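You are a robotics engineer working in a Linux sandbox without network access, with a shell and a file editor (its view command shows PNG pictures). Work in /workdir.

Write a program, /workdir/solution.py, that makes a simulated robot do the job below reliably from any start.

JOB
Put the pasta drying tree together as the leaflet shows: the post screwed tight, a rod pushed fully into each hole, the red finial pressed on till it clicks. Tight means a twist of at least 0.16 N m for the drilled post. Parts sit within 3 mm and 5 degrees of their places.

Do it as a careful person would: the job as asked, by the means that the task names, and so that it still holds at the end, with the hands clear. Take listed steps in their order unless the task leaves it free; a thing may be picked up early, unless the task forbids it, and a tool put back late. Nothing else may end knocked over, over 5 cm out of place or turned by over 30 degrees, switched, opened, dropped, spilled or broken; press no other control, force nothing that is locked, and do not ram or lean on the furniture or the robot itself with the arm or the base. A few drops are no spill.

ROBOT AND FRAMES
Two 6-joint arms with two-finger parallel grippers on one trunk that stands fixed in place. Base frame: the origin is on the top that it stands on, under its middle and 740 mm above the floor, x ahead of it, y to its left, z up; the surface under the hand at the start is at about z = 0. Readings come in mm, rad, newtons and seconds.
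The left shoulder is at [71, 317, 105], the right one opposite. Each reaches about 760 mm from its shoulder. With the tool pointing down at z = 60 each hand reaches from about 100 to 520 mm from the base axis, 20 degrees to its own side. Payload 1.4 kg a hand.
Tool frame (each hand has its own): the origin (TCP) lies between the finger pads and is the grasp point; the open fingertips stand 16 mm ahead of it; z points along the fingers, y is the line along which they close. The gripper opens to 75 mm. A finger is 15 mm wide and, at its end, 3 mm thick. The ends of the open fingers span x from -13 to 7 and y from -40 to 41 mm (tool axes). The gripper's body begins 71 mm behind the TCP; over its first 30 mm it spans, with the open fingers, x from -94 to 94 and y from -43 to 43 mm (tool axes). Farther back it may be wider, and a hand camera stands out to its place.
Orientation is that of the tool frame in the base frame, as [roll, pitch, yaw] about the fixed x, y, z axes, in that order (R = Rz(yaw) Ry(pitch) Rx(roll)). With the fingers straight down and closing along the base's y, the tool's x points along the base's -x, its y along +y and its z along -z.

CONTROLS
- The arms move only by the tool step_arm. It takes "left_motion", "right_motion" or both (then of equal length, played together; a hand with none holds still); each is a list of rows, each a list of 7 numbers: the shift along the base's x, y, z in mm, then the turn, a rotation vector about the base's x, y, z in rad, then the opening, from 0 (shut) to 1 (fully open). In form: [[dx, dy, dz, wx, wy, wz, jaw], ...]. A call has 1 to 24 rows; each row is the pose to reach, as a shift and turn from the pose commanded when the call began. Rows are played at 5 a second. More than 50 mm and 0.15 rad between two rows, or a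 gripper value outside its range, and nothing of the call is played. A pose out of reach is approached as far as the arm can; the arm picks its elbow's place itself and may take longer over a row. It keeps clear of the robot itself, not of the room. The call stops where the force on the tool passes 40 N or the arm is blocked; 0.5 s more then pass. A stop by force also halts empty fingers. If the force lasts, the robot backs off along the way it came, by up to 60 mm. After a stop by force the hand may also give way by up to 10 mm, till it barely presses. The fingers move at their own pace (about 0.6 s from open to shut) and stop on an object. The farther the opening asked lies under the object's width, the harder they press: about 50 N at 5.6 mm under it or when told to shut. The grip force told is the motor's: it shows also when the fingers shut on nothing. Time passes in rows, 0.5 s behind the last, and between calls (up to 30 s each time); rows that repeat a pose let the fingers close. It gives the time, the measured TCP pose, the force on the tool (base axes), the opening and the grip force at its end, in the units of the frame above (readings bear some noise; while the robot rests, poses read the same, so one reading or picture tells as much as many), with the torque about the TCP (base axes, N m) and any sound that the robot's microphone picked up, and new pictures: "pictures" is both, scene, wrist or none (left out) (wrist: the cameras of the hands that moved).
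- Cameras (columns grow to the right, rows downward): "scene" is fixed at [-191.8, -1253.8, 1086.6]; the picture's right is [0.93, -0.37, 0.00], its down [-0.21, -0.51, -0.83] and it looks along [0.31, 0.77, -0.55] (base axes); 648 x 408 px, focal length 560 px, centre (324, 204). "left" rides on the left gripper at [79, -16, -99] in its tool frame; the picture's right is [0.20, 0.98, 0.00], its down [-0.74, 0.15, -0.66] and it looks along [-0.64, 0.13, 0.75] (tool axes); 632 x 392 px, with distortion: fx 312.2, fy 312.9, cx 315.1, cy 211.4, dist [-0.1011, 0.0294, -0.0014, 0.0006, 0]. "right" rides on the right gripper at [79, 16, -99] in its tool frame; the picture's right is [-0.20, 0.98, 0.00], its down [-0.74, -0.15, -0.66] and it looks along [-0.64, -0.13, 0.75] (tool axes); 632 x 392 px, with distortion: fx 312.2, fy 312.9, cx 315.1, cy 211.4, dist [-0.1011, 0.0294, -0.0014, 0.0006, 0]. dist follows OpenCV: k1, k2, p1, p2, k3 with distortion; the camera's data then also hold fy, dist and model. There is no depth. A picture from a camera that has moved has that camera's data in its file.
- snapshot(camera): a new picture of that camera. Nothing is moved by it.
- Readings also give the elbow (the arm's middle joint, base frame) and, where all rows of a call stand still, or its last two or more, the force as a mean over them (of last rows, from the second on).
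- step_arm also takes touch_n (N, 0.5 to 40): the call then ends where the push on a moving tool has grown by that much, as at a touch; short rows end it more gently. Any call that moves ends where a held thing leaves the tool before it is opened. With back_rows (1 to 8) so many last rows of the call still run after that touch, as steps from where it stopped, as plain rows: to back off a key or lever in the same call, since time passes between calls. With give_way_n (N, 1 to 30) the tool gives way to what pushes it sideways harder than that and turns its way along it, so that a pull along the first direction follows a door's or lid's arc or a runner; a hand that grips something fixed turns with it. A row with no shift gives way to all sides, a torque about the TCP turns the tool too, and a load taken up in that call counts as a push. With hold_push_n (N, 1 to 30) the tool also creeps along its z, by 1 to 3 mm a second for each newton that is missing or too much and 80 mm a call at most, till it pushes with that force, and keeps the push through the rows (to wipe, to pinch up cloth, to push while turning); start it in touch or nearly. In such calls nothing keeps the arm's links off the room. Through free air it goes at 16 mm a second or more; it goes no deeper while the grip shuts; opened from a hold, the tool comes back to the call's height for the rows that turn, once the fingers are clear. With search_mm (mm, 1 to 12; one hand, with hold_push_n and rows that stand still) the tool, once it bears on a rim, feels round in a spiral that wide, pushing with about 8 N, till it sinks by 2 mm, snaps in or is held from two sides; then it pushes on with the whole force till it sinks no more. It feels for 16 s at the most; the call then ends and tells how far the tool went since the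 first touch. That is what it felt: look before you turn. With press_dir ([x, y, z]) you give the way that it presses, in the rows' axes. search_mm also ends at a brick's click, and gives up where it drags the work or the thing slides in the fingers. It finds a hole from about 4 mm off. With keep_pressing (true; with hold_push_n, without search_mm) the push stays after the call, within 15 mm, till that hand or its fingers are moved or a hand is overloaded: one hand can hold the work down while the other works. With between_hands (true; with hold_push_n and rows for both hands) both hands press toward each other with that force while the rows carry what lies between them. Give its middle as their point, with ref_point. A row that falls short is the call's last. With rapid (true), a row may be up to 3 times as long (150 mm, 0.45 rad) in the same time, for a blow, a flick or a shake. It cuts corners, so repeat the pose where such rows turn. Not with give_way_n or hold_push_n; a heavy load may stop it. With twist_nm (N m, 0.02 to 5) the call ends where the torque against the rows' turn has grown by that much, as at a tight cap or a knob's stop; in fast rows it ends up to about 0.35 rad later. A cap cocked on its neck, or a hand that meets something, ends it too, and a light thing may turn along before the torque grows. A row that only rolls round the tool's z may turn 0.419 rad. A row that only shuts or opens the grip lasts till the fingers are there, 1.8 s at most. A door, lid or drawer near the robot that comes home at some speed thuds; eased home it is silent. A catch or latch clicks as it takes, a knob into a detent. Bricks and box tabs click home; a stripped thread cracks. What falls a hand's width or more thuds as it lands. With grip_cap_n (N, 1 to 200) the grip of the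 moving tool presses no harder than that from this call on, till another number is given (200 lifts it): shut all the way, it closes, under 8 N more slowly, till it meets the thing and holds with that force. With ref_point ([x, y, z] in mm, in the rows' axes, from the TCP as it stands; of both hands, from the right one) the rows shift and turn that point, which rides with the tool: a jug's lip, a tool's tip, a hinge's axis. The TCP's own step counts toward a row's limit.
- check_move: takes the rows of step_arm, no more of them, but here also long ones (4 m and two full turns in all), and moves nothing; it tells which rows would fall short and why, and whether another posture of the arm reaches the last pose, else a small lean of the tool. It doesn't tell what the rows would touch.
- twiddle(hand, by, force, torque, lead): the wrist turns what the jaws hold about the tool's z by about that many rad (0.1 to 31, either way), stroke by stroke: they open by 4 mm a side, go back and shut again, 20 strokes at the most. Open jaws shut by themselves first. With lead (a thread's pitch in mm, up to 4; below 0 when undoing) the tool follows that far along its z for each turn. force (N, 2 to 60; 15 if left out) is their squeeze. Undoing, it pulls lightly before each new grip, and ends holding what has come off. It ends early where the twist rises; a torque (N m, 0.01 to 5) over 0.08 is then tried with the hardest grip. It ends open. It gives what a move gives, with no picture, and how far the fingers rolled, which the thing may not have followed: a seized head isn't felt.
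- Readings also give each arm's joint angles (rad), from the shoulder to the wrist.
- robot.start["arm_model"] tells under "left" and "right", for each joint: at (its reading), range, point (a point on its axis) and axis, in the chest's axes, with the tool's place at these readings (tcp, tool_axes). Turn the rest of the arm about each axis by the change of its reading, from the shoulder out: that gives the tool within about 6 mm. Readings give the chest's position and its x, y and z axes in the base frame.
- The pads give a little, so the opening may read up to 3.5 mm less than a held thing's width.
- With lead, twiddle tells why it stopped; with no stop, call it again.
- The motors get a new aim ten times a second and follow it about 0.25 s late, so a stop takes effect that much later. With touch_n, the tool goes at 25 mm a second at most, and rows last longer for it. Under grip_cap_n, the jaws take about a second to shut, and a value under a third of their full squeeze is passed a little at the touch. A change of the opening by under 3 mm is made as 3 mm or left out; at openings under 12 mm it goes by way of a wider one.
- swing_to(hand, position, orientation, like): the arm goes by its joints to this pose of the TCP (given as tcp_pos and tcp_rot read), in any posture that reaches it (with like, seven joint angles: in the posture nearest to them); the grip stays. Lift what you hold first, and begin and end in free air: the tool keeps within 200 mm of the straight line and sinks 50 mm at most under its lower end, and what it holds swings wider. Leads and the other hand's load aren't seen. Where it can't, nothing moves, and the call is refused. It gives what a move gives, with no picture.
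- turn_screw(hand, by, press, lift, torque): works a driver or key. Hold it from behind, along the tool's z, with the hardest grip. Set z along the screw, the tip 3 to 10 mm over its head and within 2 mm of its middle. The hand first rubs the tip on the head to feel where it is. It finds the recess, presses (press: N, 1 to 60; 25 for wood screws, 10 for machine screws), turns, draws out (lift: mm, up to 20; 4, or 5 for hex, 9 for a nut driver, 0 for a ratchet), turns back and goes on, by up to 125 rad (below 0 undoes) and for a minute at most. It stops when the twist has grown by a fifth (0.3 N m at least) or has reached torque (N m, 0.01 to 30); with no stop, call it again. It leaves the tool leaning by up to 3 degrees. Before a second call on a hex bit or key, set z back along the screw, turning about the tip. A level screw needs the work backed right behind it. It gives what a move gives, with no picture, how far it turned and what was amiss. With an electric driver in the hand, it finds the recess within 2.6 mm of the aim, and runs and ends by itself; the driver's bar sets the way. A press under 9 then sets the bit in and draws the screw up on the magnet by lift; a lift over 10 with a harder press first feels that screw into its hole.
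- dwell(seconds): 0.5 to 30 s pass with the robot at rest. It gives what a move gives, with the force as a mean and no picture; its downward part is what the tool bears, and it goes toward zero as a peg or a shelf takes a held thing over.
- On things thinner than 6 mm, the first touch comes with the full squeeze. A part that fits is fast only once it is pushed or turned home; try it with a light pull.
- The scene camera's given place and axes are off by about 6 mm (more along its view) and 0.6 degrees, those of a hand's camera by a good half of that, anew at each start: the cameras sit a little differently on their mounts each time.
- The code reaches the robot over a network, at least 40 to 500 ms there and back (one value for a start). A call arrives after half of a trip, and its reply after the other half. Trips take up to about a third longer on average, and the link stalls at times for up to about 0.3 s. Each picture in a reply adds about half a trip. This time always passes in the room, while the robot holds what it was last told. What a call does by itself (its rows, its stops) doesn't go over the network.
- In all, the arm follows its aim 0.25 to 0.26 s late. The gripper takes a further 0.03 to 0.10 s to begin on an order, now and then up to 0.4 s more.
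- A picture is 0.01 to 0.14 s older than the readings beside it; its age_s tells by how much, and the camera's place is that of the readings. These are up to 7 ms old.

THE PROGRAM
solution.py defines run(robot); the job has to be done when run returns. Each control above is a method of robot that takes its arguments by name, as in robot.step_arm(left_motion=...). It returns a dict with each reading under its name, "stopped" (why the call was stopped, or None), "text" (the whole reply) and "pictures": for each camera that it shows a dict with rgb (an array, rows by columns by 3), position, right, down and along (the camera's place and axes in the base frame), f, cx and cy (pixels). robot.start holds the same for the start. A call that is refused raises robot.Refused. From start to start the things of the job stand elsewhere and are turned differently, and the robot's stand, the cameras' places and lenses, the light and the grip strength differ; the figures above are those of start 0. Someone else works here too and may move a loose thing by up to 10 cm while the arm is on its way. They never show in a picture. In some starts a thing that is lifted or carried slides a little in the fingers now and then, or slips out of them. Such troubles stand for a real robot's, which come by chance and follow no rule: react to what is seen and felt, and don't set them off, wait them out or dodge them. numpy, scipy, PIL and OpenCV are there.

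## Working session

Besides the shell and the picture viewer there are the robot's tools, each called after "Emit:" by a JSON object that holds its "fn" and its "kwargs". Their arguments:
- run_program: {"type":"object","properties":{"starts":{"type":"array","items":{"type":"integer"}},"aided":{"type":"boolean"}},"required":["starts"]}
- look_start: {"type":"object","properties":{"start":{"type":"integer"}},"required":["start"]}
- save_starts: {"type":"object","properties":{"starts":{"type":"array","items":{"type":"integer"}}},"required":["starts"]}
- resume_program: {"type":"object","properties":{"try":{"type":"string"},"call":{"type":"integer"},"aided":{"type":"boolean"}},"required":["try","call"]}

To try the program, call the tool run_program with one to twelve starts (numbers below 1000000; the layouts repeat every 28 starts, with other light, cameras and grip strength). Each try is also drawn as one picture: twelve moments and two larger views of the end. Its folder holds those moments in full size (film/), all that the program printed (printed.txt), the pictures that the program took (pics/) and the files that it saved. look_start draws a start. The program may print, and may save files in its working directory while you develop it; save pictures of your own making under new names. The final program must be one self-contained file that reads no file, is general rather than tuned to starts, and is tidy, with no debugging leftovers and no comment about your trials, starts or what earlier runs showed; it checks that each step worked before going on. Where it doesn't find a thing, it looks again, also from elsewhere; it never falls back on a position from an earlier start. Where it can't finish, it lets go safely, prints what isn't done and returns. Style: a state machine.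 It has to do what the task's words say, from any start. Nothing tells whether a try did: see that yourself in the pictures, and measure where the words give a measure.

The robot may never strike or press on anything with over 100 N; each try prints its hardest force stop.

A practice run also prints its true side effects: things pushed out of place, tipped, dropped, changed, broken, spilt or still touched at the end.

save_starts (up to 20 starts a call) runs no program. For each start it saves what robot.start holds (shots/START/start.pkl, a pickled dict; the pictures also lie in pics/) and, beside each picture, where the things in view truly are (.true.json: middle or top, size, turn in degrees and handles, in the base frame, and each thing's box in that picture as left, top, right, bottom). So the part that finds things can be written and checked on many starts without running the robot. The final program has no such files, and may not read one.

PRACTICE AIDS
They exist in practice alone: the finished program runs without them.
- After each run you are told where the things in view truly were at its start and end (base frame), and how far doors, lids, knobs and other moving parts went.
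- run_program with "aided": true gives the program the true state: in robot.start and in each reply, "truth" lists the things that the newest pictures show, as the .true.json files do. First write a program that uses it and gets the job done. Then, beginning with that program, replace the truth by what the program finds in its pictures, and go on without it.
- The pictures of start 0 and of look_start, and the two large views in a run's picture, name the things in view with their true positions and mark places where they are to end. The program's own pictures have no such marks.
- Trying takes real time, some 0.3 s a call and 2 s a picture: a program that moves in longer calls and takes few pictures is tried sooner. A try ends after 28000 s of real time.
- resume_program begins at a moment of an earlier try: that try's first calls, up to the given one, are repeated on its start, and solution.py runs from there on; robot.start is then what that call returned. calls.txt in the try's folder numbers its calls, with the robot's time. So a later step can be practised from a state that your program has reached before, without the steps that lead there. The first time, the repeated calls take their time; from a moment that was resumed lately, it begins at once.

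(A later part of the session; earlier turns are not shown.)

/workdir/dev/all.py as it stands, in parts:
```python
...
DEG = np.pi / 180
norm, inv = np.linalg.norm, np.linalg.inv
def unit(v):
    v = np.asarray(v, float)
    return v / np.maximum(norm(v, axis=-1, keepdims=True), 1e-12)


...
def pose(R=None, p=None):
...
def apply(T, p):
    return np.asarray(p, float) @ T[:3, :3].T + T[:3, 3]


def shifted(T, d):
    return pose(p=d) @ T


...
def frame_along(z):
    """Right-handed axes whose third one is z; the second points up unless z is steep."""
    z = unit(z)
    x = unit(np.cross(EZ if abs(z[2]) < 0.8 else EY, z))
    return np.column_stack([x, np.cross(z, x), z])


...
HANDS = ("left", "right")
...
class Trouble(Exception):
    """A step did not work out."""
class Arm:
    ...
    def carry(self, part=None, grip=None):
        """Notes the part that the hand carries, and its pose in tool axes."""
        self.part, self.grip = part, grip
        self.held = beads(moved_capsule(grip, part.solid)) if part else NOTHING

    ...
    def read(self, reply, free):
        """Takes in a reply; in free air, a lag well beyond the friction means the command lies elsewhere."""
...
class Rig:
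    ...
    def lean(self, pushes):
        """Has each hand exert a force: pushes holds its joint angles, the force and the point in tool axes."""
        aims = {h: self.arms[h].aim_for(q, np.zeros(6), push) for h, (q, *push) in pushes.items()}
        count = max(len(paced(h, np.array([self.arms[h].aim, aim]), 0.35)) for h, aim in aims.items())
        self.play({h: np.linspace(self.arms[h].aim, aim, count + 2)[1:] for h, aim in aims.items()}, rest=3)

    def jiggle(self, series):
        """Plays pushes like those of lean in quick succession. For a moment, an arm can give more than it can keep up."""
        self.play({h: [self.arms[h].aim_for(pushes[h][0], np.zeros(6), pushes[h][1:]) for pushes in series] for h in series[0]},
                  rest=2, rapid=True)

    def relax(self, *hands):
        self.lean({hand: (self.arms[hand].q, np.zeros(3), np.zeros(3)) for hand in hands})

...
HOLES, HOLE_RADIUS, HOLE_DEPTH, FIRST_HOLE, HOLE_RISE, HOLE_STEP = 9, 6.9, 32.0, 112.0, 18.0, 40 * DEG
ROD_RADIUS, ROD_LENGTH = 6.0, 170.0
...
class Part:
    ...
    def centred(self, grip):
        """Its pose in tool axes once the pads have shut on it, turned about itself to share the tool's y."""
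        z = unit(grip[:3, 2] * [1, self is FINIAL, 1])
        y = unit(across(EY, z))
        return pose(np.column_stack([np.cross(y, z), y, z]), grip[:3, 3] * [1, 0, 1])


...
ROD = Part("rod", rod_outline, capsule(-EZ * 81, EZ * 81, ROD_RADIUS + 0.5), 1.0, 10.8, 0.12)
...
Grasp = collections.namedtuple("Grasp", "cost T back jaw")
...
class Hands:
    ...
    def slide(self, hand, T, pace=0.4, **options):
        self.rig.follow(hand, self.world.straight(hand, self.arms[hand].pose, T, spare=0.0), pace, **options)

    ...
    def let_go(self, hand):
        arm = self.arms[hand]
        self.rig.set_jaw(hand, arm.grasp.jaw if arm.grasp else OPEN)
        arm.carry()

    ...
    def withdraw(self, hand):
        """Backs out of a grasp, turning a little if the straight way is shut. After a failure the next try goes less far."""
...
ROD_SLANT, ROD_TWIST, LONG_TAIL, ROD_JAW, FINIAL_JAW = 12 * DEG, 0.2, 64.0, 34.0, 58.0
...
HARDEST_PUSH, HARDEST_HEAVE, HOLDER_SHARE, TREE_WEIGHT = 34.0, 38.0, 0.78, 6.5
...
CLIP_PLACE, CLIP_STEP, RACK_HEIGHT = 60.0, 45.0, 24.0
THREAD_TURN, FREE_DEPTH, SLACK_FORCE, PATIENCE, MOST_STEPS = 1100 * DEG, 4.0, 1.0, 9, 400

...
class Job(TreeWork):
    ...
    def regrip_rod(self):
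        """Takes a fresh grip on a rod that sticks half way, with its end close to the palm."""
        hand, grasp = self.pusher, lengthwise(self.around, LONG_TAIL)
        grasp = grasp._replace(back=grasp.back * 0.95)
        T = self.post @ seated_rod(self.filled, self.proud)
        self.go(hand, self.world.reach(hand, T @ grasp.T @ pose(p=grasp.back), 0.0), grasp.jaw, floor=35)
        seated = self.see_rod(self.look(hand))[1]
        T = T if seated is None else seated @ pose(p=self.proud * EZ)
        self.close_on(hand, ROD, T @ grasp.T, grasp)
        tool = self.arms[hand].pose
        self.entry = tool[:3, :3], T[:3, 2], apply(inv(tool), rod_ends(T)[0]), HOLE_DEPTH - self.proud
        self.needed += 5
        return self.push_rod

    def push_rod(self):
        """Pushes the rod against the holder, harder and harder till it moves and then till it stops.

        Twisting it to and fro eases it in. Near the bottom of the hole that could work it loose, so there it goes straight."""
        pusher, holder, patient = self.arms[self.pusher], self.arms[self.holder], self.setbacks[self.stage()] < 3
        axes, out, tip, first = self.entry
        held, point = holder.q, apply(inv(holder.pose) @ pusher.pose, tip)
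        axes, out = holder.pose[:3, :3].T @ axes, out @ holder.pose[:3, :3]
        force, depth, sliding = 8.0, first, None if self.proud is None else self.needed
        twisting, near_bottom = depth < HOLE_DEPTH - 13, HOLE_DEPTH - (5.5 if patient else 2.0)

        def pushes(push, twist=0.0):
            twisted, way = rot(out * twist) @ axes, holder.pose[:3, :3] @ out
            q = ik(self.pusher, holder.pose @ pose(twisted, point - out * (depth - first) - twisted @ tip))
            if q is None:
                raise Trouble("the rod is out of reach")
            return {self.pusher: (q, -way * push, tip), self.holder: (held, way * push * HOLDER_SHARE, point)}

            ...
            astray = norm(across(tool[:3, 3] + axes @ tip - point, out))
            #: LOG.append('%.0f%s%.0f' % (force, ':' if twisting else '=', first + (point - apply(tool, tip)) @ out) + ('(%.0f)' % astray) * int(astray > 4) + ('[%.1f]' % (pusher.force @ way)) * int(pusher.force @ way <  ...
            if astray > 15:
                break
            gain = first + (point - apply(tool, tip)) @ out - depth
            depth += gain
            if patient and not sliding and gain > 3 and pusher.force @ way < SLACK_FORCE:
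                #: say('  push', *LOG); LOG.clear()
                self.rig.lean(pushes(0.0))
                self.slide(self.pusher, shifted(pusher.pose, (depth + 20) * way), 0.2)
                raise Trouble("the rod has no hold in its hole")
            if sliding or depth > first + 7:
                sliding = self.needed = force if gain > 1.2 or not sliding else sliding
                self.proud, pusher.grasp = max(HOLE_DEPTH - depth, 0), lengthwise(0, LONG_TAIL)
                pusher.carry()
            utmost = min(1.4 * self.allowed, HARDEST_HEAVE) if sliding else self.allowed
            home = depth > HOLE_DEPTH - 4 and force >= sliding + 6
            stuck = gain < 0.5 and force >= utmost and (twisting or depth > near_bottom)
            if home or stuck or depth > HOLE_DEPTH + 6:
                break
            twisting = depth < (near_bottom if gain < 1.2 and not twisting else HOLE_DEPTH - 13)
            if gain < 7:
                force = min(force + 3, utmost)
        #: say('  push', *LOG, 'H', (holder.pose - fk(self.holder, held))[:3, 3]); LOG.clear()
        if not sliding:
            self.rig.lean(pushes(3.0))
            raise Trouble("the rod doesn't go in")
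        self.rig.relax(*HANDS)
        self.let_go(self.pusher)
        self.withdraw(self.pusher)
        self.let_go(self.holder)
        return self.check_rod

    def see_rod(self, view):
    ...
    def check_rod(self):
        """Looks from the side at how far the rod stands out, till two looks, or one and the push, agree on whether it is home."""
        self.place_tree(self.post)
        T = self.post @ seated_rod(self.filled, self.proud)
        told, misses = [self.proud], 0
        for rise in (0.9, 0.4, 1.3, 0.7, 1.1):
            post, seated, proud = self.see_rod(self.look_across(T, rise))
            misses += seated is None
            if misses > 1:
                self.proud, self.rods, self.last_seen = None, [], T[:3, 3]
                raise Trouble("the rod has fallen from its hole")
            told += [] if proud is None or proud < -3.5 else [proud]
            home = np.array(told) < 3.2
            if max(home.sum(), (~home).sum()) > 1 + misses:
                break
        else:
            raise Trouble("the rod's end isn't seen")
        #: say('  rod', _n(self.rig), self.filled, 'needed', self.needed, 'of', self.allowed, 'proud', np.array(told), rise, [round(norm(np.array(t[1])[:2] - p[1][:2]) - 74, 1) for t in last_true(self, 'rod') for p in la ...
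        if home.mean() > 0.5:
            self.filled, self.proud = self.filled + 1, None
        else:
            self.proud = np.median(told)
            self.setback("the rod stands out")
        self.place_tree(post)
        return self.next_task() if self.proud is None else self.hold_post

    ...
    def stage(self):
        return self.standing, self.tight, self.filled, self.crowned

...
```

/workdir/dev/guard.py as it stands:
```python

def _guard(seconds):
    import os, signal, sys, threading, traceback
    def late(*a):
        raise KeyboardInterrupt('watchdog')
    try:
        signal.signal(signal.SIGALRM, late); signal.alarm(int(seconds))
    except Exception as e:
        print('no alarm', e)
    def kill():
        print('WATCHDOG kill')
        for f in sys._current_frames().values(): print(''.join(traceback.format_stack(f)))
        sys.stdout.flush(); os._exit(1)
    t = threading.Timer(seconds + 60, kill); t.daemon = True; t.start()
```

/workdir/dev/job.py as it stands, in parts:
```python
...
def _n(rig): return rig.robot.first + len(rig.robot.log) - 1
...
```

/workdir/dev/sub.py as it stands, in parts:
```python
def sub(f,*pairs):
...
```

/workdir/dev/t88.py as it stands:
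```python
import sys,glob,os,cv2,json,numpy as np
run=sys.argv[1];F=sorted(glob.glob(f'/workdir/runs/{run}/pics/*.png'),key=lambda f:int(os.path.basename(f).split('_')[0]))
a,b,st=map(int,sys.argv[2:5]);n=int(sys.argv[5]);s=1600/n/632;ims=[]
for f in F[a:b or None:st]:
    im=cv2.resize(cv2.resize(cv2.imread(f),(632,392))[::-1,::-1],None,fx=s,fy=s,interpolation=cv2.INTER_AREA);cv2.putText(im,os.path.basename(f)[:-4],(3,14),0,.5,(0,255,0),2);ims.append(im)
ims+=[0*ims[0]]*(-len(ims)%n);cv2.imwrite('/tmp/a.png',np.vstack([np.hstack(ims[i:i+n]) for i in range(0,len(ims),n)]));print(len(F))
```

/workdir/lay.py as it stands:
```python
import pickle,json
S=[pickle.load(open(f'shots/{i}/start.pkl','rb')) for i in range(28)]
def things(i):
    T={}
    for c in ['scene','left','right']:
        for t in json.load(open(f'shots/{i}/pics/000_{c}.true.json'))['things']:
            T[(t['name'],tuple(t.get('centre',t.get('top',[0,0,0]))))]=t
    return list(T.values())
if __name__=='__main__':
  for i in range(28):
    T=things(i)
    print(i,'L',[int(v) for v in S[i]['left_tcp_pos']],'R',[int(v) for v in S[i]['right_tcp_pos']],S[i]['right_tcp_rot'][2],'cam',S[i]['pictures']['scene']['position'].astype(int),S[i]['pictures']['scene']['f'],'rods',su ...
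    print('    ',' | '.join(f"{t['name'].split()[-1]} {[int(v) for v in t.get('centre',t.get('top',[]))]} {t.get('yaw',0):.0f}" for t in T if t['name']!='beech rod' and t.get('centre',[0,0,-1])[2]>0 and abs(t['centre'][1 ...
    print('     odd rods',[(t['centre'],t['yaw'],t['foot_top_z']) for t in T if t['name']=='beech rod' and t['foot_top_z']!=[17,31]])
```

View /tmp/a.png

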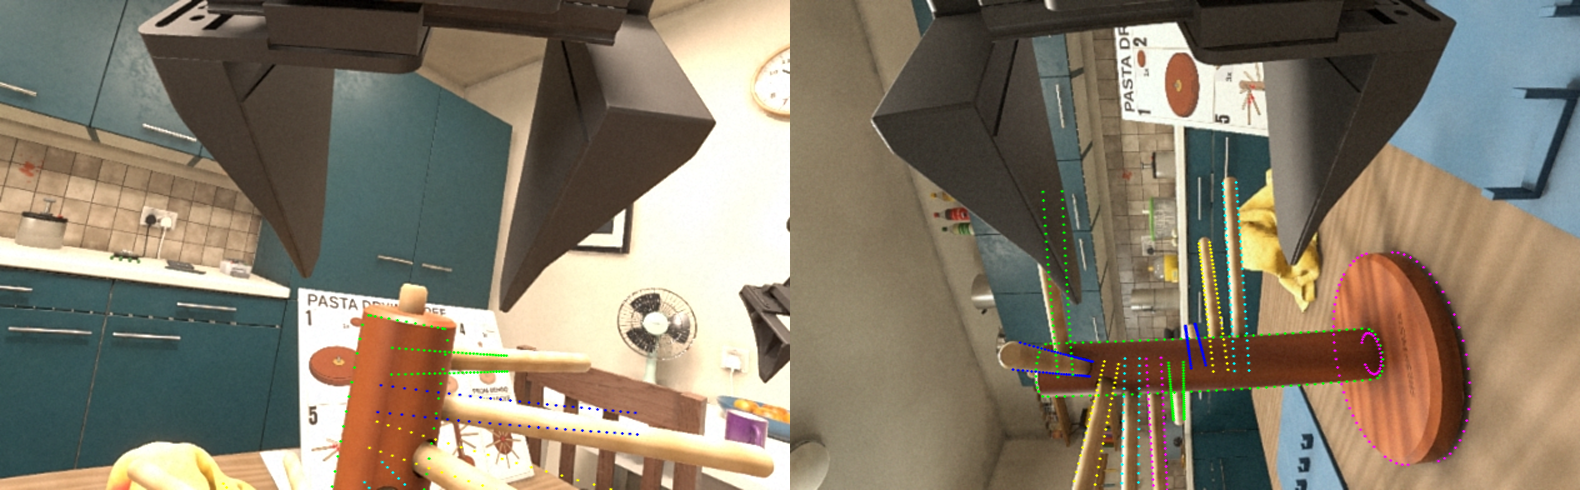

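```bash
cd /workdir && python3 dev/t88.py 048_start135 204 0 1 4 && cp /tmp/a.png /tmp/b.png
```

```text
220
```

View /tmp/b.png

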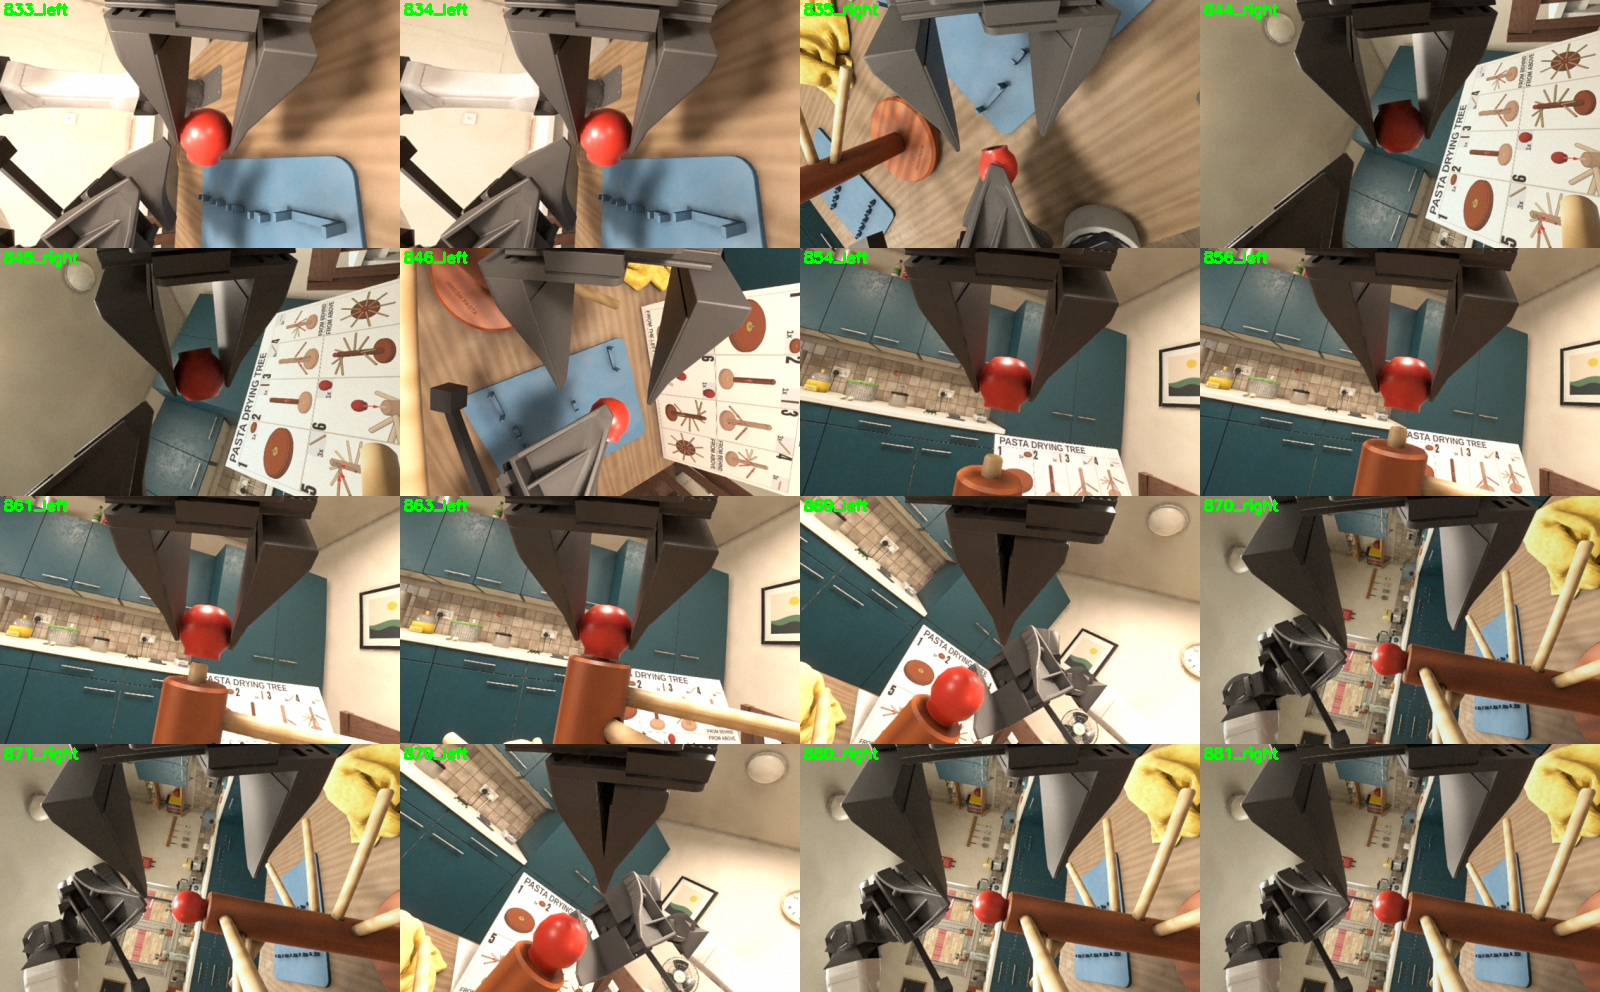

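```bash
cd /workdir && ls runs | tail -32 | tr '\n' ' '; echo; for r in runs/04[0-3]*; do echo == $r; grep -h -E "  push |TROUBLE|  rod |pull|loose" $r/out.txt | cut -c1-150 | head -30; done 2>/dev/null | head -90; cat dev/job.py; cat build.py
```

```text
035_start12 036_start12 037_start12 038_start2 038_start44 038_start45 039_start63 039_start66 039_start76 040_start32 040_start39 040_start50 041_start32 041_start39 041_start50 042_start50 043_start50 044_start12 044_start44 044_start50 045_start12 045_start14 045_start8 046_start13 046_start5 046_start6 047_start127 047_start130 047_start133 048_start135 048_start136 048_start138 
== runs/040_start32
== runs/040_start39
== runs/040_start50
== runs/041_start32
  push 8:5 11:10 14:16 17:24 17:30 20:30 H [ 2.  -1.7 -0.2]
  rod 267 0 needed 14.0 of 28.09 proud [ 1.8 19.2 -0.2] 0.4 [np.float64(0.5)]
  push 8:4 11:7 14:14 17:21 17:30 17:32 H [-0.5  1.8  0.3]
  rod 321 1 needed 14.0 of 28.21 proud [ 0.3  6.7 -0.1] 0.4 [np.float64(-0.0)]
  push 8:7 11:14 14:23 14:32 14:32 H [-2.9  2.8  0.3]
  rod 375 2 needed 11.0 of 28.44 proud [0.1 1. ] 0.9 [np.float64(-0.2)]
  push 8:4 11:9 14:16 14:24 14:31 17:31 H [-0.9  1.5  0.2]
  rod 432 3 needed 14.0 of 28.56 proud [0.9 0.9] 0.9 [np.float64(-0.0)]
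  push 8:5 11:9 14:16 17:24 17:31 17:31 H [-3.8  4.2  0.8]
  rod 492 4 needed 14.0 of 28.72 proud [0.7 1.7] 0.4 [np.float64(-0.3)]
  push 8:5 11:9 14:15 17:23 17:30 17:33 20:33 H [-5.7  3.9  0.5]
  rod 554 5 needed 14.0 of 28.58 proud [0.  1.2] 0.9 [np.float64(0.2)]
  push 8:4 11:5 14:5 17:11 20:18 20:26 20:31 23:33 H [-7.4  4.6  1.4]
  rod 623 6 needed 20.0 of 28.72 proud [ 0.  -1.6] 0.4 [np.float64(0.2)]
  push 8:4 11:7 14:11 17:17 20:25 20:32 20:32 H [-4.7  3.1  1.7]
  rod 688 7 needed 14.0 of 28.72 proud [0.  1.2] 0.9 [np.float64(-0.2)]
  push 8:5 11:5 14:10 17:16 20:24 20:33 20:33 H [-3.   2.9  1.3]
  rod 752 8 needed 17.0 of 28.72 proud [ 0.  -2.6] 0.9 [np.float64(-0.3)]
== runs/041_start39
  push 8:5 11:10 14:18 14:26 14:33 17:33 H [ 0.9 -0.5  0.8]
  rod 359 0 needed 14.0 of 28.72 proud [ 0.  -0.7] 0.9 [np.float64(0.5)]
  push 8:5 11:11 14:19 14:29 14:34 17:34 H [-0.9 -2.6  0.4]
  rod 412 1 needed 14.0 of 28.72 proud [ 0.  -0.3] 0.9 [np.float64(-0.4)]
  push 8:4 11:7 14:15 14:22 14:29 17:32 20:32 H [ 2.4 -0.5  1. ]
  TROUBLE 466 the tree isn't where it was [('check_rod', 2500), ('see_rod', 2479)]
  rod 479 2 needed 14.0 of 28.72 proud [0.4 0.8] 0.9 [np.float64(0.5)]
  push 8:4 11:4 14:10 17:20 17:29 17:32 20:33 H [ 0.4 -0.3  0.1]
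  rod 531 3 needed 17.0 of 26.67 proud [0.  1.2] 0.9 [np.float64(0.8)]
  push 8:4 11:7 14:16 14:24 14:32 14:32 17:33 H [ 0.1 -0.6 -0.1]
  rod 581 4 needed 14.0 of 26.85 proud [ 0.  -0.4] 0.9 [np.float64(-0.2)]
  push 8:5 11:12 11:19 14:28 14:32(5) 17:32(5) H [-1.7 -0.7  0.1]
  rod 634 5 needed 11.0 of 26.92 proud [0.  2.4] 0.9 [np.float64(-0.0)]
  push 8:4 11:6 14:9 17:17 17:25 17:32 17:34 20:34(4) H [0.8 1.3 0.2]
  rod 687 6 needed 17.0 of 27.48 proud [ 0.  -0.2] 0.9 [np.float64(0.3)]
  push 8:4 11:8 14:15 17:25 17:32(5) 17:32(6) H [ 1.   1.2 -0.2]
  rod 749 7 needed 14.0 of 27.51 proud [0. 2.] 0.9 [np.float64(0.2)]
  push 8:5 11:13 11:21 11:29(5) 11:30(6) 14:31(7) H [1.8 0.8 0.5]
  rod 813 8 needed 11.0 of 28.72 proud [ 1.3 -1.2] 0.9 [np.float64(0.0)]
  TROUBLE 860 the finial isn't seen in the right hand [('pass_finial', 2602), ('pass_over', 2341), ('hand_over', 1784)]
  TROUBLE 882 the post's top isn't seen [('set_finial', 2630), ('enter', 1810), ('measure', 2623)]
== runs/041_start50
  push 8:5 11:9 14:15 17:24 17:32 17:33 H [-0.9  1.1  0.5]
  rod 252 0 needed 14.0 of 28.72 proud [ 0.  21.9  1.5] 1.3 [np.float64(1.1)]
  push 8:19(4) 8:27 8:30 11:30 H [-4.6  4.7  0.5]
  rod 308 1 needed 8.0 of 28.72 proud [2.1 2. ] 1.3 [np.float64(-0.3)]
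  push 8:7 11:12 14:20 14:27 14:32 17:32 H [0.1 1.1 0.2]
  rod 367 2 needed 11.0 of 28.72 proud [0.  1.7] 0.4 [np.float64(0.3)]
  push 8:6 11:10 14:17 17:26 17:31 20:32 H [-1.9  2.5  1. ]
  rod 423 3 needed 14.0 of 28.72 proud [0.5 2.1] 1.3 [np.float64(-0.7)]
  push 8:7 11:13 14:23 14:31 14:32 H [-2.   3.7  0.7]
  rod 484 4 needed 11.0 of 28.72 proud [0.2 1.3] 0.9 [np.float64(0.3)]
  push 8:9 11:22(4) 11:27 14:32 17:32 H [-11.2   9.1   0.8]
  rod 551 5 needed 11.0 of 27.46 proud [ 0.1  3.6 15.9] 1.3 [np.float64(0.2)]
  TROUBLE 551 the rod stands out []
  push 8:28 11:28 14:28 17:28 20:28 23:28 26:28 29:29 H [ 2.4 -0.8  1.3]
  rod 573 5 needed 16.0 of 27.15 proud [3.1 1.9] 0.9 [np.float64(-0.2)]
  push 8:4 11:5 14:8 17:14 20:21 23:29 23:33 26:34(6) H [-2.6  4.   1.3]
  rod 646 6 needed 17.0 of 28.72 proud [0.  1.9] 0.9 [np.float64(0.1)]
  push 8:5 11:8 14:14 17:21 17:27 20:33 23:33 H [-2.6  2.2  2. ]
  rod 710 7 needed 14.0 of 28.72 proud [0.  2.1] 0.9 [np.float64(1.0)]
  push 8:4 11:8 14:15 17:24 17:31 17:31 H [-4.   4.1  1.7]
  rod 770 8 needed 14.0 of 28.72 proud [ 0.7 -0.3] 0.9 [np.float64(0.9)]
== runs/042_start50
== runs/043_start50
  TROUBLE 391 the next hole isn't seen [('start_rod', 2407), ('enter', 1810), ('measure', 2401)]
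  TROUBLE 458 the rod doesn't find its seat [('start_rod', 2407), ('enter', 1829)]
  TROUBLE 515 the rod doesn't find its seat [('start_rod', 2407), ('enter', 1829)]
  TROUBLE 554 the rod has turned in the fingers [('start_rod', 2407), ('enter', 1814), ('offset', 1805), ('measure', 2396), ('rod_grip', 2384)]
  TROUBLE 573 the rod isn't where it was [('fetch_rod', 2334), ('pick', 1726)]
  TROUBLE 595 the right hand missed the rod [('fetch_rod', 2334), ('pick', 1727), ('g', 2837), ('close_on', 1671)]

LOG = []; FORCE0 = 0; SKIP_RODS = 0; STOP = None; FIRST = None
def _tracer(J):
    """Logs chosen locals whenever chosen lines have run."""
    import sys, linecache
def _wrap(cls, name, after):
    f = getattr(cls, name)
    def g(s, *a, **k):
        r = f(s, *a, **k); after(s, r, *a, **k); return r
    setattr(cls, name, g)
def _n(rig): return rig.robot.first + len(rig.robot.log) - 1
_fit = fit_together; FITS = []; _J = []
def fit_together(bodies, reaches):
    import sys
    caller = sys._getframe(1); who = caller.f_code.co_name
    if who in ('fit', 'fit_widely'): caller = caller.f_back; who = caller.f_code.co_name
    if who in ('find_foot', 'find_lying_post', 'rod_from_streak', 'find_ball', '<listcomp>'): return _fit(bodies, reaches)
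    T0 = [b.T for b in bodies]; pre = [(b.part and b.part.name, b.T, b.spread, b.about, [(v.tag, v.camera, v.doubt) for v in b.views], [bodies.index(m) for m in b.moved_by]) for b in bodies]
    _fit(bodies, reaches)
    FITS.append(dict(n=_n(_J[0].rig), who=who, pre=pre, filled=_J[0].filled, reaches=reaches, T=[b.T for b in bodies], q=[(b.share, b.count) for b in bodies],
                     pics=[(v.tag, [v.project(moved_outline(b.T, b.part.outline(apply(inv(b.T), v.eye)))[:, 0]).astype(np.float32) for b in bodies if b.part]) for c in bodies for v in c.views]))
    if not QUIET: _tell(who, bodies, T0)
QUIET = []; _wide = fit_widely
def fit_widely(bodies, reaches, shifts):
    import sys
    T0 = [b.T for b in bodies]; QUIET.append(1); n = len(FITS); _wide(bodies, reaches, shifts); QUIET.clear()
    del FITS[n + 1:]; FITS[-1].update(who=sys._getframe(1).f_code.co_name, T=[b.T for b in bodies], q=[(b.share, b.count) for b in bodies], pics=[(v.tag, [v.project(moved_outline(b.T, b.part.outline(apply(inv(b.T), v.eye)))[:, 0]).astype(np.float32) for b in bodies if b.part]) for c in bodies for v in c.views])
    _tell(sys._getframe(1).f_code.co_name, bodies, T0)
def _tell(who, bodies, T0):
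    if V > 2 or min([b.share for b in bodies if b.part][:1]) < .7: say('   fit', _n(_J[0].rig), who, *['%s %.2f/%d %s' % (b.part.name, b.share, b.count, apply(b.T, b.about) - apply(T, b.about)) for b, T in zip(bodies, T0) if b.part][:2])
_look = Rig.look; VIEWS = {}
def _look2(s, hand, margin=3):
    v = _look(s, hand, margin); v.tag = len(s.robot.log) - 1; o = s.arms[OTHER[hand]]; VIEWS[v.tag] = (hand, s.arms[hand].pose, s.arms[hand].width, v.camera, o.q, o.width); return v
Rig.look = _look2
_wrap(Rig, 'creep', lambda s, r, hand, T, out, point: V > 2 and say('   creep', _n(s), apply(s.arms[hand].pose, point) - apply(T, point)))
_wrap(TreeWork, 'stroke', lambda s, r, hand, plan, *a, **k: V > 1 + (not s.tight) and say('  stroke', _n(s.rig), hand, np.r_[plan[0], plan[1]] * [1 / DEG, 1, 1 / DEG, 1]))
_wrap(Hands, 'close_on', lambda s, r, hand, part, T, g: V > 2 and say('   closed', _n(s.rig), hand, part.name, s.arms[hand].width, (inv(T) @ s.arms[hand].pose)[:3, 3]))
def last_true(J, *names):
    r = next((r for k, _, r in J.rig.robot.log[::-1] if k == 'snapshot'), {})
    return [(t['name'][-4:], t['centre'], t.get('yaw'), t.get('tilt')) for t in r.get('truth', []) if any(n in t['name'] for n in names) and 'board' not in t['name']]
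def experiment(robot, J):
    if J is None: J = Job(robot); J.state = 'survey'
    _J.append(J); J.state = FIRST or J.state
    try:
        for i in range(600):
            if J.state is None or (STOP and i and STOP(J)): break
            t = time.process_time(); name = J.state
            nxt = J.step(getattr(J, name)) if hasattr(J, 'step') else getattr(J, name)()
            J.state = nxt and nxt.__name__
            if SKIP_RODS and J.state == 'turn_tree': J.state = 'press_finial' if J.crowned else 'pass_finial' if J.carrier(FINIAL) else 'fetch_finial'
            keep('cp_%d_%s' % (_n(J.rig), J.state), J); say('>', name, _n(J.rig), 't%d' % J.rig.reply['time'], 'r%d' % (time.time() - robot.t0))
    finally:
        pickle.dump((FITS, VIEWS), open('fits.pkl', 'wb'))
V = 2
"""build.py experiment.py [checkpoint.frz] [guard seconds] [NAME=value ...]: dev build of solution.py. '#: code' lines in src are dev-only."""
import sys,glob,base64,os,re
parts=''.join(open(f).read() for f in sorted(glob.glob('src/[a-z]_*.py')))
if sys.argv[1]=='final':
    s=re.sub(r'(?m)^ *#: .*\n','',parts);compile(s,'solution.py','exec');open('solution.py','w').write(s);sys.exit()
parts=re.sub(r'(?m)^( *)#: ',r'\1',parts)
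cp=next((a for a in sys.argv[2:] if a.endswith('.frz')),None);sec=next((int(a) for a in sys.argv[2:] if a.isdigit()),900)
s=parts+open('dev/guard.py').read()+open('dev/rec.py').read()+open(sys.argv[1]).read()+''.join(a+'\n' for a in sys.argv[2:] if '=' in a)
s+=f'''
STATE={base64.b64encode(open(cp,'rb').read()) if cp else None!r}
def run(robot):
    _guard({sec});robot=Rec(robot);robot.first={int(os.path.basename(cp).split('_')[1]) if cp else 0}
    try: experiment(robot, thaw(base64.b64decode(STATE),robot) if STATE else None)
    except BaseException as e: say('EXC',robot.first+len(robot.log)-1,repr(e),[(f.name,f.lineno) for f in traceback.extract_tb(e.__traceback__)][1:])
    finally: robot.save()
'''
compile(s,'solution.py','exec');open('solution.py','w').write(s)
```

```bash
cd /workdir && cat > /tmp/e.py <<'E'
exec(open('dev/sub.py').read())
sub('i', "THREAD_TURN, FREE_DEPTH, SLACK_FORCE, PATIENCE, MOST_STEPS = 1100 * DEG, 4.0, 1.0, 9, 400",
 "THREAD_TURN, FREE_DEPTH, SLACK_FORCE, LIGHT_PULL, PATIENCE, MOST_STEPS = 1100 * DEG, 4.0, 1.0, 7.0, 9, 400",
 """        held, point = holder.q, apply(inv(holder.pose) @ pusher.pose, tip)
""", """        held, point, grip = holder.q, apply(inv(holder.pose) @ pusher.pose, tip), pusher.grip
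""",
 """                self.rig.lean(pushes(0.0))
                self.slide(self.pusher, shifted(pusher.pose, (depth + 20) * way), 0.2)
                raise Trouble("the rod has no hold in its hole")
""", """                self.rig.lean(pushes(0.0))
                self.draw_rod(grip, way, depth)
""",
 """        self.rig.relax(*HANDS)
        self.let_go(self.pusher)
        self.withdraw(self.pusher)
        self.let_go(self.holder)
        return self.check_rod
""", """        #: if LOOSEN and not self.setbacks[self.stage()] and self.filled < len(LOOSEN):
        #:     for _ in range(2): self.try_rod(out, tip, point)
        #:     self.rig.lean(pushes(15.0))
        #:     for _ in range(2): self.rig.jiggle([pushes(20, side * LOOSEN[self.filled]) for side in (0, 0, 1, 1, -1, -1, 1, 1, -1, -1, 0)])
        #:     say('  twisted'); self.rig.jiggle([pushes(24)] * 6)
        drawn = self.try_rod(out, tip, point) if depth > HOLE_DEPTH - 13 else 0.0
        if drawn > 4.5 and self.setbacks[self.stage()] < 6:
            self.draw_rod(grip, holder.pose[:3, :3] @ out, depth - drawn)
        self.let_go(self.pusher)
        self.withdraw(self.pusher)
        self.let_go(self.holder)
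        return self.check_rod

    def try_rod(self, out, tip, point):
        \"\"\"How far a light pull draws the rod out. The way out and the hole are given in the holder's axes, the tip in the pusher's.\"\"\"
        pusher, holder = self.arms[self.pusher], self.arms[self.holder]
        self.rig.relax(*HANDS)
        before, pull = apply(inv(holder.pose) @ pusher.pose, tip), holder.pose[:3, :3] @ out * LIGHT_PULL
        self.rig.lean({self.pusher: (pusher.q, pull, tip), self.holder: (holder.q, -pull * HOLDER_SHARE, point)})
        drawn = (apply(inv(holder.pose) @ pusher.pose, tip) - before) @ out
        #: say('  pull', _n(self.rig), 'drawn %.1f' % drawn, 'force %.1f' % (pusher.force @ unit(pull)), 'at %.1f' % ((point - before) @ out))
        self.rig.relax(*HANDS)
        #: say('  relaxed %.1f' % ((apply(inv(holder.pose) @ pusher.pose, tip) - before) @ out))
        return drawn

    def draw_rod(self, grip, way, depth):
        \"\"\"Draws a rod that has no hold right out of its hole, so that it can be set in afresh.\"\"\"
        arm, self.proud = self.arms[self.pusher], None
        arm.carry(ROD, grip)
        arm.grasp = Grasp(0, None, 25 * way @ arm.pose[:3, :3], ROD_JAW)
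        self.slide(self.pusher, shifted(arm.pose, (depth + 20) * way), 0.2)
        raise Trouble("the rod has no hold in its hole")
""",
 """        tool = self.arms[hand].pose
        self.entry =""", """        tool = self.arms[hand].pose
        self.arms[hand].carry(ROD, ROD.centred(inv(tool) @ T))
        self.entry =""",
 "[round(norm(np.array(t[1])[:2] - p[1][:2]) - 74, 1) for t", "[(round(norm(np.array(t[1])[:2] - p[1][:2]) - 74, 1), t[1][2] - 136 - 18 * self.filled) for t")
E
cat dev/sub.py; python3 /tmp/e.py; sed -i 's/^LOG = \[\]; FORCE0/LOOSEN = None; LOG = []; FORCE0/' dev/job.py; cat dev/dry.py | head -80
```

```text
def sub(f,*pairs):
    f='/workdir/src/'+next(x for x in __import__('os').listdir('/workdir/src') if x.startswith(f+'_')) if len(f)==1 else f
    s=open(f).read()
    for a,b in zip(pairs[::2],pairs[1::2]):
        if isinstance(a,tuple):
            assert s.count(a[0])==1,(f,a[0],s.count(a[0]));i=s.index(a[0]);j=s.index(a[1],i+1) if a[1] else len(s);s=s[:i]+b+s[j:]
        else:
            assert s.count(a)==1,(f,a,s.count(a));s=s.replace(a,b)
    open(f,'w').write(s)

def cut(f,a,b,new):
    import glob
    p=glob.glob(f'/workdir/src/{f}_*.py')[0];s=open(p).read();i=s.index(a);j=s.index(b,i);open(p,'w').write(s[:i]+new+s[j:])
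__name__='x';exec(open('/workdir/dev/mock.py').read())
import lay,traceback
class Dry(Mock):
    def __init__(s,start):s.start=s.last=start;s.i=s.n=0;s.cmd={};s.t=0;s.part=None
    def step_arm(s,**a):
        r=Mock.step_arm(s,**a);s.t+=0.9+0.2*max(len(v) for v in a.values());r['stopped']=None;r['text']='click'
        for h in HANDS:
            if r[h+'_grip_width']==0:r[h+'_grip_width']=W.get(h,0)
        return r
W={};MOST_SLANT=-1;rod_swing=lambda *a:np.eye(4);gapes=lambda *a:False
def fit_together(bodies,reaches):
    for b in bodies:b.share,b.count=1,100
_co=Hands.close_on
def co(s,h,part,*a):W[h]=part.width;_co(s,h,part,*a)
Hands.close_on=co
def look(s,h,margin=3):
    s.robot.t+=.5;v=copy.copy(V0);v.place(s.arms[h].pose@s.arms[h].model.mount);return v
Rig.look=look;Rig.jiggle=Rig.lean=Rig.press=lambda *a:None
_aim=Arm.aim_for;Arm.aim_for=lambda s,q,way,push=None:q-s.model.error(q,way,s.load(q))+STICTION*way
def enter(s,h,measure,sunk):
    told=mouth,out,end=measure();s.rig.creep(h,shifted(mouth,4*out),out,end);s.slide(h,shifted(mouth,-(sunk[0]+2)*out));s.rig.touching.add(h);a=s.arms[h];a.grasp=Grasp(0,None,25*out@a.pose[:3,:3],a.width+25);return told
Hands.enter=enter
def push_rod(s):
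    a=s.arms[s.pusher];s.slide(s.pusher,shifted(a.pose,-s.entry[1]*(28 if s.proud is None else s.proud)));again=s.proud is None and s.filled==i%9;s.proud=6*again;s.needed=17;a.grasp=lengthwise(0,LONG_TAIL);a.carry();A.append(int(s.allowed))
    s.let_go(s.pusher);s.withdraw(s.pusher);s.let_go(s.holder);return s.check_rod
Job.push_rod=push_rod
Job.see_rod=lambda s,v:(s.post,s.post@seated_rod(s.filled),s.proud);Job.see_finial=lambda s,h:(s.post@CROWN,0)
grain_turn=lambda a,b:(1.0*(J.screwed>1400*DEG),1);foot_grain=lambda *a:0
find_foot=lambda v,n=0:Body(FOOT,pose(p=J.post[:3,3]),1);find_ball=lambda v,d=():(lambda b:(b.__dict__.update(share=1,count=99),b)[1])(Body(BALL,FIN,1));with_collar=lambda v,c:Body(BALL,FIN,1)
find_lying_post=lambda v:Body(POST,P0,1)
hole_contrast=lambda *a:[0];vote=lambda *a:np.ones(3);rod_contrast=lambda v,p,w:(np.zeros(p.shape[:-1]),0)
Job.best_rods=lambda s,v:[pose(frame_along(EX),[330,-SIDE[s.holder]*200,24])]
def setback(s,why):
    print('   !',st.__name__,s.filled,why,[(f.name,f.lineno) for f in traceback.extract_tb(getattr(why,'__traceback__',None))][1:]) if str(why) not in('the rod stands out','injected') else 0;s.setbacks[s.stage()]+=1 if 'injected' in str(why) else 3
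Job.setback=setback
TR=os.environ.get('TR');N=collections.Counter()
if TR:
    def enter2(s,h,*a):
        k=s.arms[h].part.name,s.filled;N[k]+=1
        if N[k]<5 and k[1] in(0,7,9):raise Trouble('injected')
        return enter(s,h,*a)
    Hands.enter=enter2;_ld=Hands.lay_down
    def ld(s,h,av):
        p=s.arms[h].part.name;_ld(s,h,av);print('laid',p,h,s.arms[h].pose[:3,3].round(),'foot',s.foot[:3,3].round(),'vac',capsule_gaps(s.arms[h].pose[None,:3,3]*[1,1,0]+[0,0,20],s.vacated).round())
    Hands.lay_down=ld;_rf=Job.refind_foot
    def rf(s,V,near):
        if s.carrier(FINIAL) or s.carrier(ROD):print('  views',[(int(norm(v.eye-near-EZ*140)),int(100*v.sees(v.project(near+np.outer(range(0,280,20),EZ))).mean())) for v in V])
        _rf(s,V,near)
    Job.refind_foot=rf
for i in map(int,sys.argv[1:]):
    T=lay.things(i%28);g=lambda n:[t for t in T if n in t['name'] and 'board' not in t['name']];V0=View(lay.S[i%28]['pictures']['left'],np.eye(4))
    J=Job(Dry(lay.S[i%28]));J.rig.play({h:J.rig.rows(h,[HOME]) for h in HANDS});t0=time.time();A=[]
    J.foot=pose(p=np.r_[g('foot')[0]['centre'][:2],24]);p=g('post')[0];z=level((p['yaw']+90)*DEG);J.post=pose(frame_along(z)@rot(EZ*i),p['centre']-143.5*z)
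    J.rods=[pose(frame_along(level(t['yaw']*DEG)),t['centre']) for t in g('rod')]
    f=(g('finial') or [dict(centre=[480,300,26],yaw=0,tilt=0)])[0];FIN=pose(rot(EZ*(f['yaw']*DEG+i//28))@rot(EY*DEG*[f.get('tilt',0),101,180][i//28]),f['centre']);J.finial=FIN;print(FIN) if os.environ.get('V') else 0
    P0=J.post;st=J.fetch_post;C=collections.Counter()
    try:
        for n in range(200):
            C[st.__name__]+=1;st=J.step(st)
            if i>=28 and st==J.fetch_rod:J.filled=9;J.place_tree(J.post@pose(rot(-EZ*8*HOLE_STEP)));J.rods=[];st=J.retighten
            if st is None:break
    except Exception:traceback.print_exc()
    print(i,'done' if C['finish'] else 'FAIL',A,'pass',C['pass_finial']-1,'back',C['grip_afresh'],'find',C['find_tree'],'sim',int(J.rig.robot.t),'cpu',int(time.time()-t0),flush=True)
```

```bash
cd /workdir && cat > /tmp/e.py <<'E'
exec(open('dev/sub.py').read())
sub('i', "        self.arms[hand].carry(ROD, ROD.centred(inv(tool) @ T))\n", "",
 "held, point, grip = holder.q, apply(inv(holder.pose) @ pusher.pose, tip), pusher.grip", "held, point = holder.q, apply(inv(holder.pose) @ pusher.pose, tip)",
 "self.draw_rod(grip, way, depth)", "self.draw_rod(way, tip, depth)",
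 "self.draw_rod(grip, holder.pose[:3, :3] @ out, depth - drawn)", "self.draw_rod(holder.pose[:3, :3] @ out, tip, depth - drawn)",
 "def draw_rod(self, grip, way, depth):", "def draw_rod(self, way, tip, depth):",
 """        arm.carry(ROD, grip)
        arm.grasp = Grasp(0, None, 25 * way @ arm.pose[:3, :3], ROD_JAW)
""", """        along = way @ arm.pose[:3, :3]
        arm.carry(ROD, ROD.centred(pose(frame_along(along), tip + along * ROD_LENGTH / 2)))
        arm.grasp = Grasp(0, None, 25 * along, ROD_JAW)
""",
 """        drawn = self.try_rod(out, tip, point) if depth > HOLE_DEPTH - 13 else 0.0
""", """        self.rig.relax(*HANDS)
        drawn = self.try_rod(out, tip, point) if depth > HOLE_DEPTH - 13 else 0.0
""",
 """        self.rig.relax(*HANDS)
        before, pull""", """        before, pull""",
 "for _ in range(2): self.try_rod(out, tip, point)", "self.rig.relax(*HANDS); self.try_rod(out, tip, point)")
E
python3 /tmp/e.py; grep -n "def push_rod" -A85 src/i_job.py; python3 build.py dev/job.py 1500 V=1 'LOOSEN=[0.2,0.3]' 'STOP=lambda J:J.filled>=2'; cat dev/guard.py
```

```text
358:    def push_rod(self):
359-        """Pushes the rod against the holder, harder and harder till it moves and then till it stops.
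360-
361-        Twisting it to and fro eases it in. Near the bottom of the hole that could work it loose, so there it goes straight."""
362-        pusher, holder, patient = self.arms[self.pusher], self.arms[self.holder], self.setbacks[self.stage()] < 3
363-        axes, out, tip, first = self.entry
364-        held, point = holder.q, apply(inv(holder.pose) @ pusher.pose, tip)
365-        axes, out = holder.pose[:3, :3].T @ axes, out @ holder.pose[:3, :3]
366-        force, depth, sliding = 8.0, first, None if self.proud is None else self.needed
367-        twisting, near_bottom = depth < HOLE_DEPTH - 13, HOLE_DEPTH - (5.5 if patient else 2.0)
368-
369-        def pushes(push, twist=0.0):
370-            twisted, way = rot(out * twist) @ axes, holder.pose[:3, :3] @ out
371-            q = ik(self.pusher, holder.pose @ pose(twisted, point - out * (depth - first) - twisted @ tip))
372-            if q is None:
373-                raise Trouble("the rod is out of reach")
374-            return {self.pusher: (q, -way * push, tip), self.holder: (held, way * push * HOLDER_SHARE, point)}
375-
376-        for _ in range(30):
377-            self.rig.jiggle([pushes(force if row in (4, 8) else min(force, self.allowed), side * ROD_TWIST * twisting)
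378-                             for row, side in enumerate((0, 0, 1, 1, -1, -1, 1, 1, -1, -1, 0))])
379-            tool, way = inv(holder.pose) @ pusher.pose, holder.pose[:3, :3] @ out
380-            astray = norm(across(tool[:3, 3] + axes @ tip - point, out))
381-            #: LOG.append('%.0f%s%.0f' % (force, ':' if twisting else '=', first + (point - apply(tool, tip)) @ out) + ('(%.0f)' % astray) * int(astray > 4) + ('[%.1f]' % (pusher.force @ way)) * int(pusher.force @ way < 2))
382-            if astray > 15:
383-                break
384-            gain = first + (point - apply(tool, tip)) @ out - depth
385-            depth += gain
386-            if patient and not sliding and gain > 3 and pusher.force @ way < SLACK_FORCE:
387-                #: say('  push', *LOG); LOG.clear()
388-                self.rig.lean(pushes(0.0))
389-                self.draw_rod(way, tip, depth)
390-            if sliding or depth > first + 7:
391-                sliding = self.needed = force if gain > 1.2 or not sliding else sliding
392-                self.proud, pusher.grasp = max(HOLE_DEPTH - depth, 0), lengthwise(0, LONG_TAIL)
393-                pusher.carry()
394-            utmost = min(1.4 * self.allowed, HARDEST_HEAVE) if sliding else self.allowed
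395-            home = depth > HOLE_DEPTH - 4 and force >= sliding + 6
396-            stuck = gain < 0.5 and force >= utmost and (twisting or depth > near_bottom)
397-            if home or stuck or depth > HOLE_DEPTH + 6:
398-                break
399-            twisting = depth < (near_bottom if gain < 1.2 and not twisting else HOLE_DEPTH - 13)
400-            if gain < 7:
401-                force = min(force + 3, utmost)
402-        #: say('  push', *LOG, 'H', (holder.pose - fk(self.holder, held))[:3, 3]); LOG.clear()
403-        if not sliding:
404-            self.rig.lean(pushes(3.0))
405-            raise Trouble("the rod doesn't go in")
406-        #: if LOOSEN and not self.setbacks[self.stage()] and self.filled < len(LOOSEN):
407-        #:     self.rig.relax(*HANDS); self.try_rod(out, tip, point)
408-        #:     self.rig.lean(pushes(15.0))
409-        #:     for _ in range(2): self.rig.jiggle([pushes(20, side * LOOSEN[self.filled]) for side in (0, 0, 1, 1, -1, -1, 1, 1, -1, -1, 0)])
410-        #:     say('  twisted'); self.rig.jiggle([pushes(24)] * 6)
411-        self.rig.relax(*HANDS)
412-        drawn = self.try_rod(out, tip, point) if depth > HOLE_DEPTH - 13 else 0.0
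413-        if drawn > 4.5 and self.setbacks[self.stage()] < 6:
414-            self.draw_rod(holder.pose[:3, :3] @ out, tip, depth - drawn)
415-        self.let_go(self.pusher)
416-        self.withdraw(self.pusher)
417-        self.let_go(self.holder)
418-        return self.check_rod
419-
420-    def try_rod(self, out, tip, point):
421-        """How far a light pull draws the rod out. The way out and the hole are given in the holder's axes, the tip in the pusher's."""
422-        pusher, holder = self.arms[self.pusher], self.arms[self.holder]
423-        before, pull = apply(inv(holder.pose) @ pusher.pose, tip), holder.pose[:3, :3] @ out * LIGHT_PULL
424-        self.rig.lean({self.pusher: (pusher.q, pull, tip), self.holder: (holder.q, -pull * HOLDER_SHARE, point)})
425-        drawn = (apply(inv(holder.pose) @ pusher.pose, tip) - before) @ out
426-        #: say('  pull', _n(self.rig), 'drawn %.1f' % drawn, 'force %.1f' % (pusher.force @ unit(pull)), 'at %.1f' % ((point - before) @ out))
427-        self.rig.relax(*HANDS)
428-        #: say('  relaxed %.1f' % ((apply(inv(holder.pose) @ pusher.pose, tip) - before) @ out))
429-        return drawn
430-
431-    def draw_rod(self, way, tip, depth):
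432-        """Draws a rod that has no hold right out of its hole, so that it can be set in afresh."""
433-        arm, self.proud = self.arms[self.pusher], None
434-        along = way @ arm.pose[:3, :3]
435-        arm.carry(ROD, ROD.centred(pose(frame_along(along), tip + along * ROD_LENGTH / 2)))
436-        arm.grasp = Grasp(0, None, 25 * along, ROD_JAW)
437-        self.slide(self.pusher, shifted(arm.pose, (depth + 20) * way), 0.2)
438-        raise Trouble("the rod has no hold in its hole")
439-
440-    def see_rod(self, view):
441-        """Fits the tree with the rod that sticks in the next hole.
442-
443-        Returns the post's pose, the rod's as if it were home, and how far it stands out; None for what doesn't show."""

def _guard(seconds):
    import os, signal, sys, threading, traceback
    def late(*a):
        raise KeyboardInterrupt('watchdog')
    try:
        signal.signal(signal.SIGALRM, late); signal.alarm(int(seconds))
    except Exception as e:
        print('no alarm', e)
    def kill():
        print('WATCHDOG kill')
        for f in sys._current_frames().values(): print(''.join(traceback.format_stack(f)))
        sys.stdout.flush(); os._exit(1)
    t = threading.Timer(seconds + 60, kill); t.daemon = True; t.start()
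```

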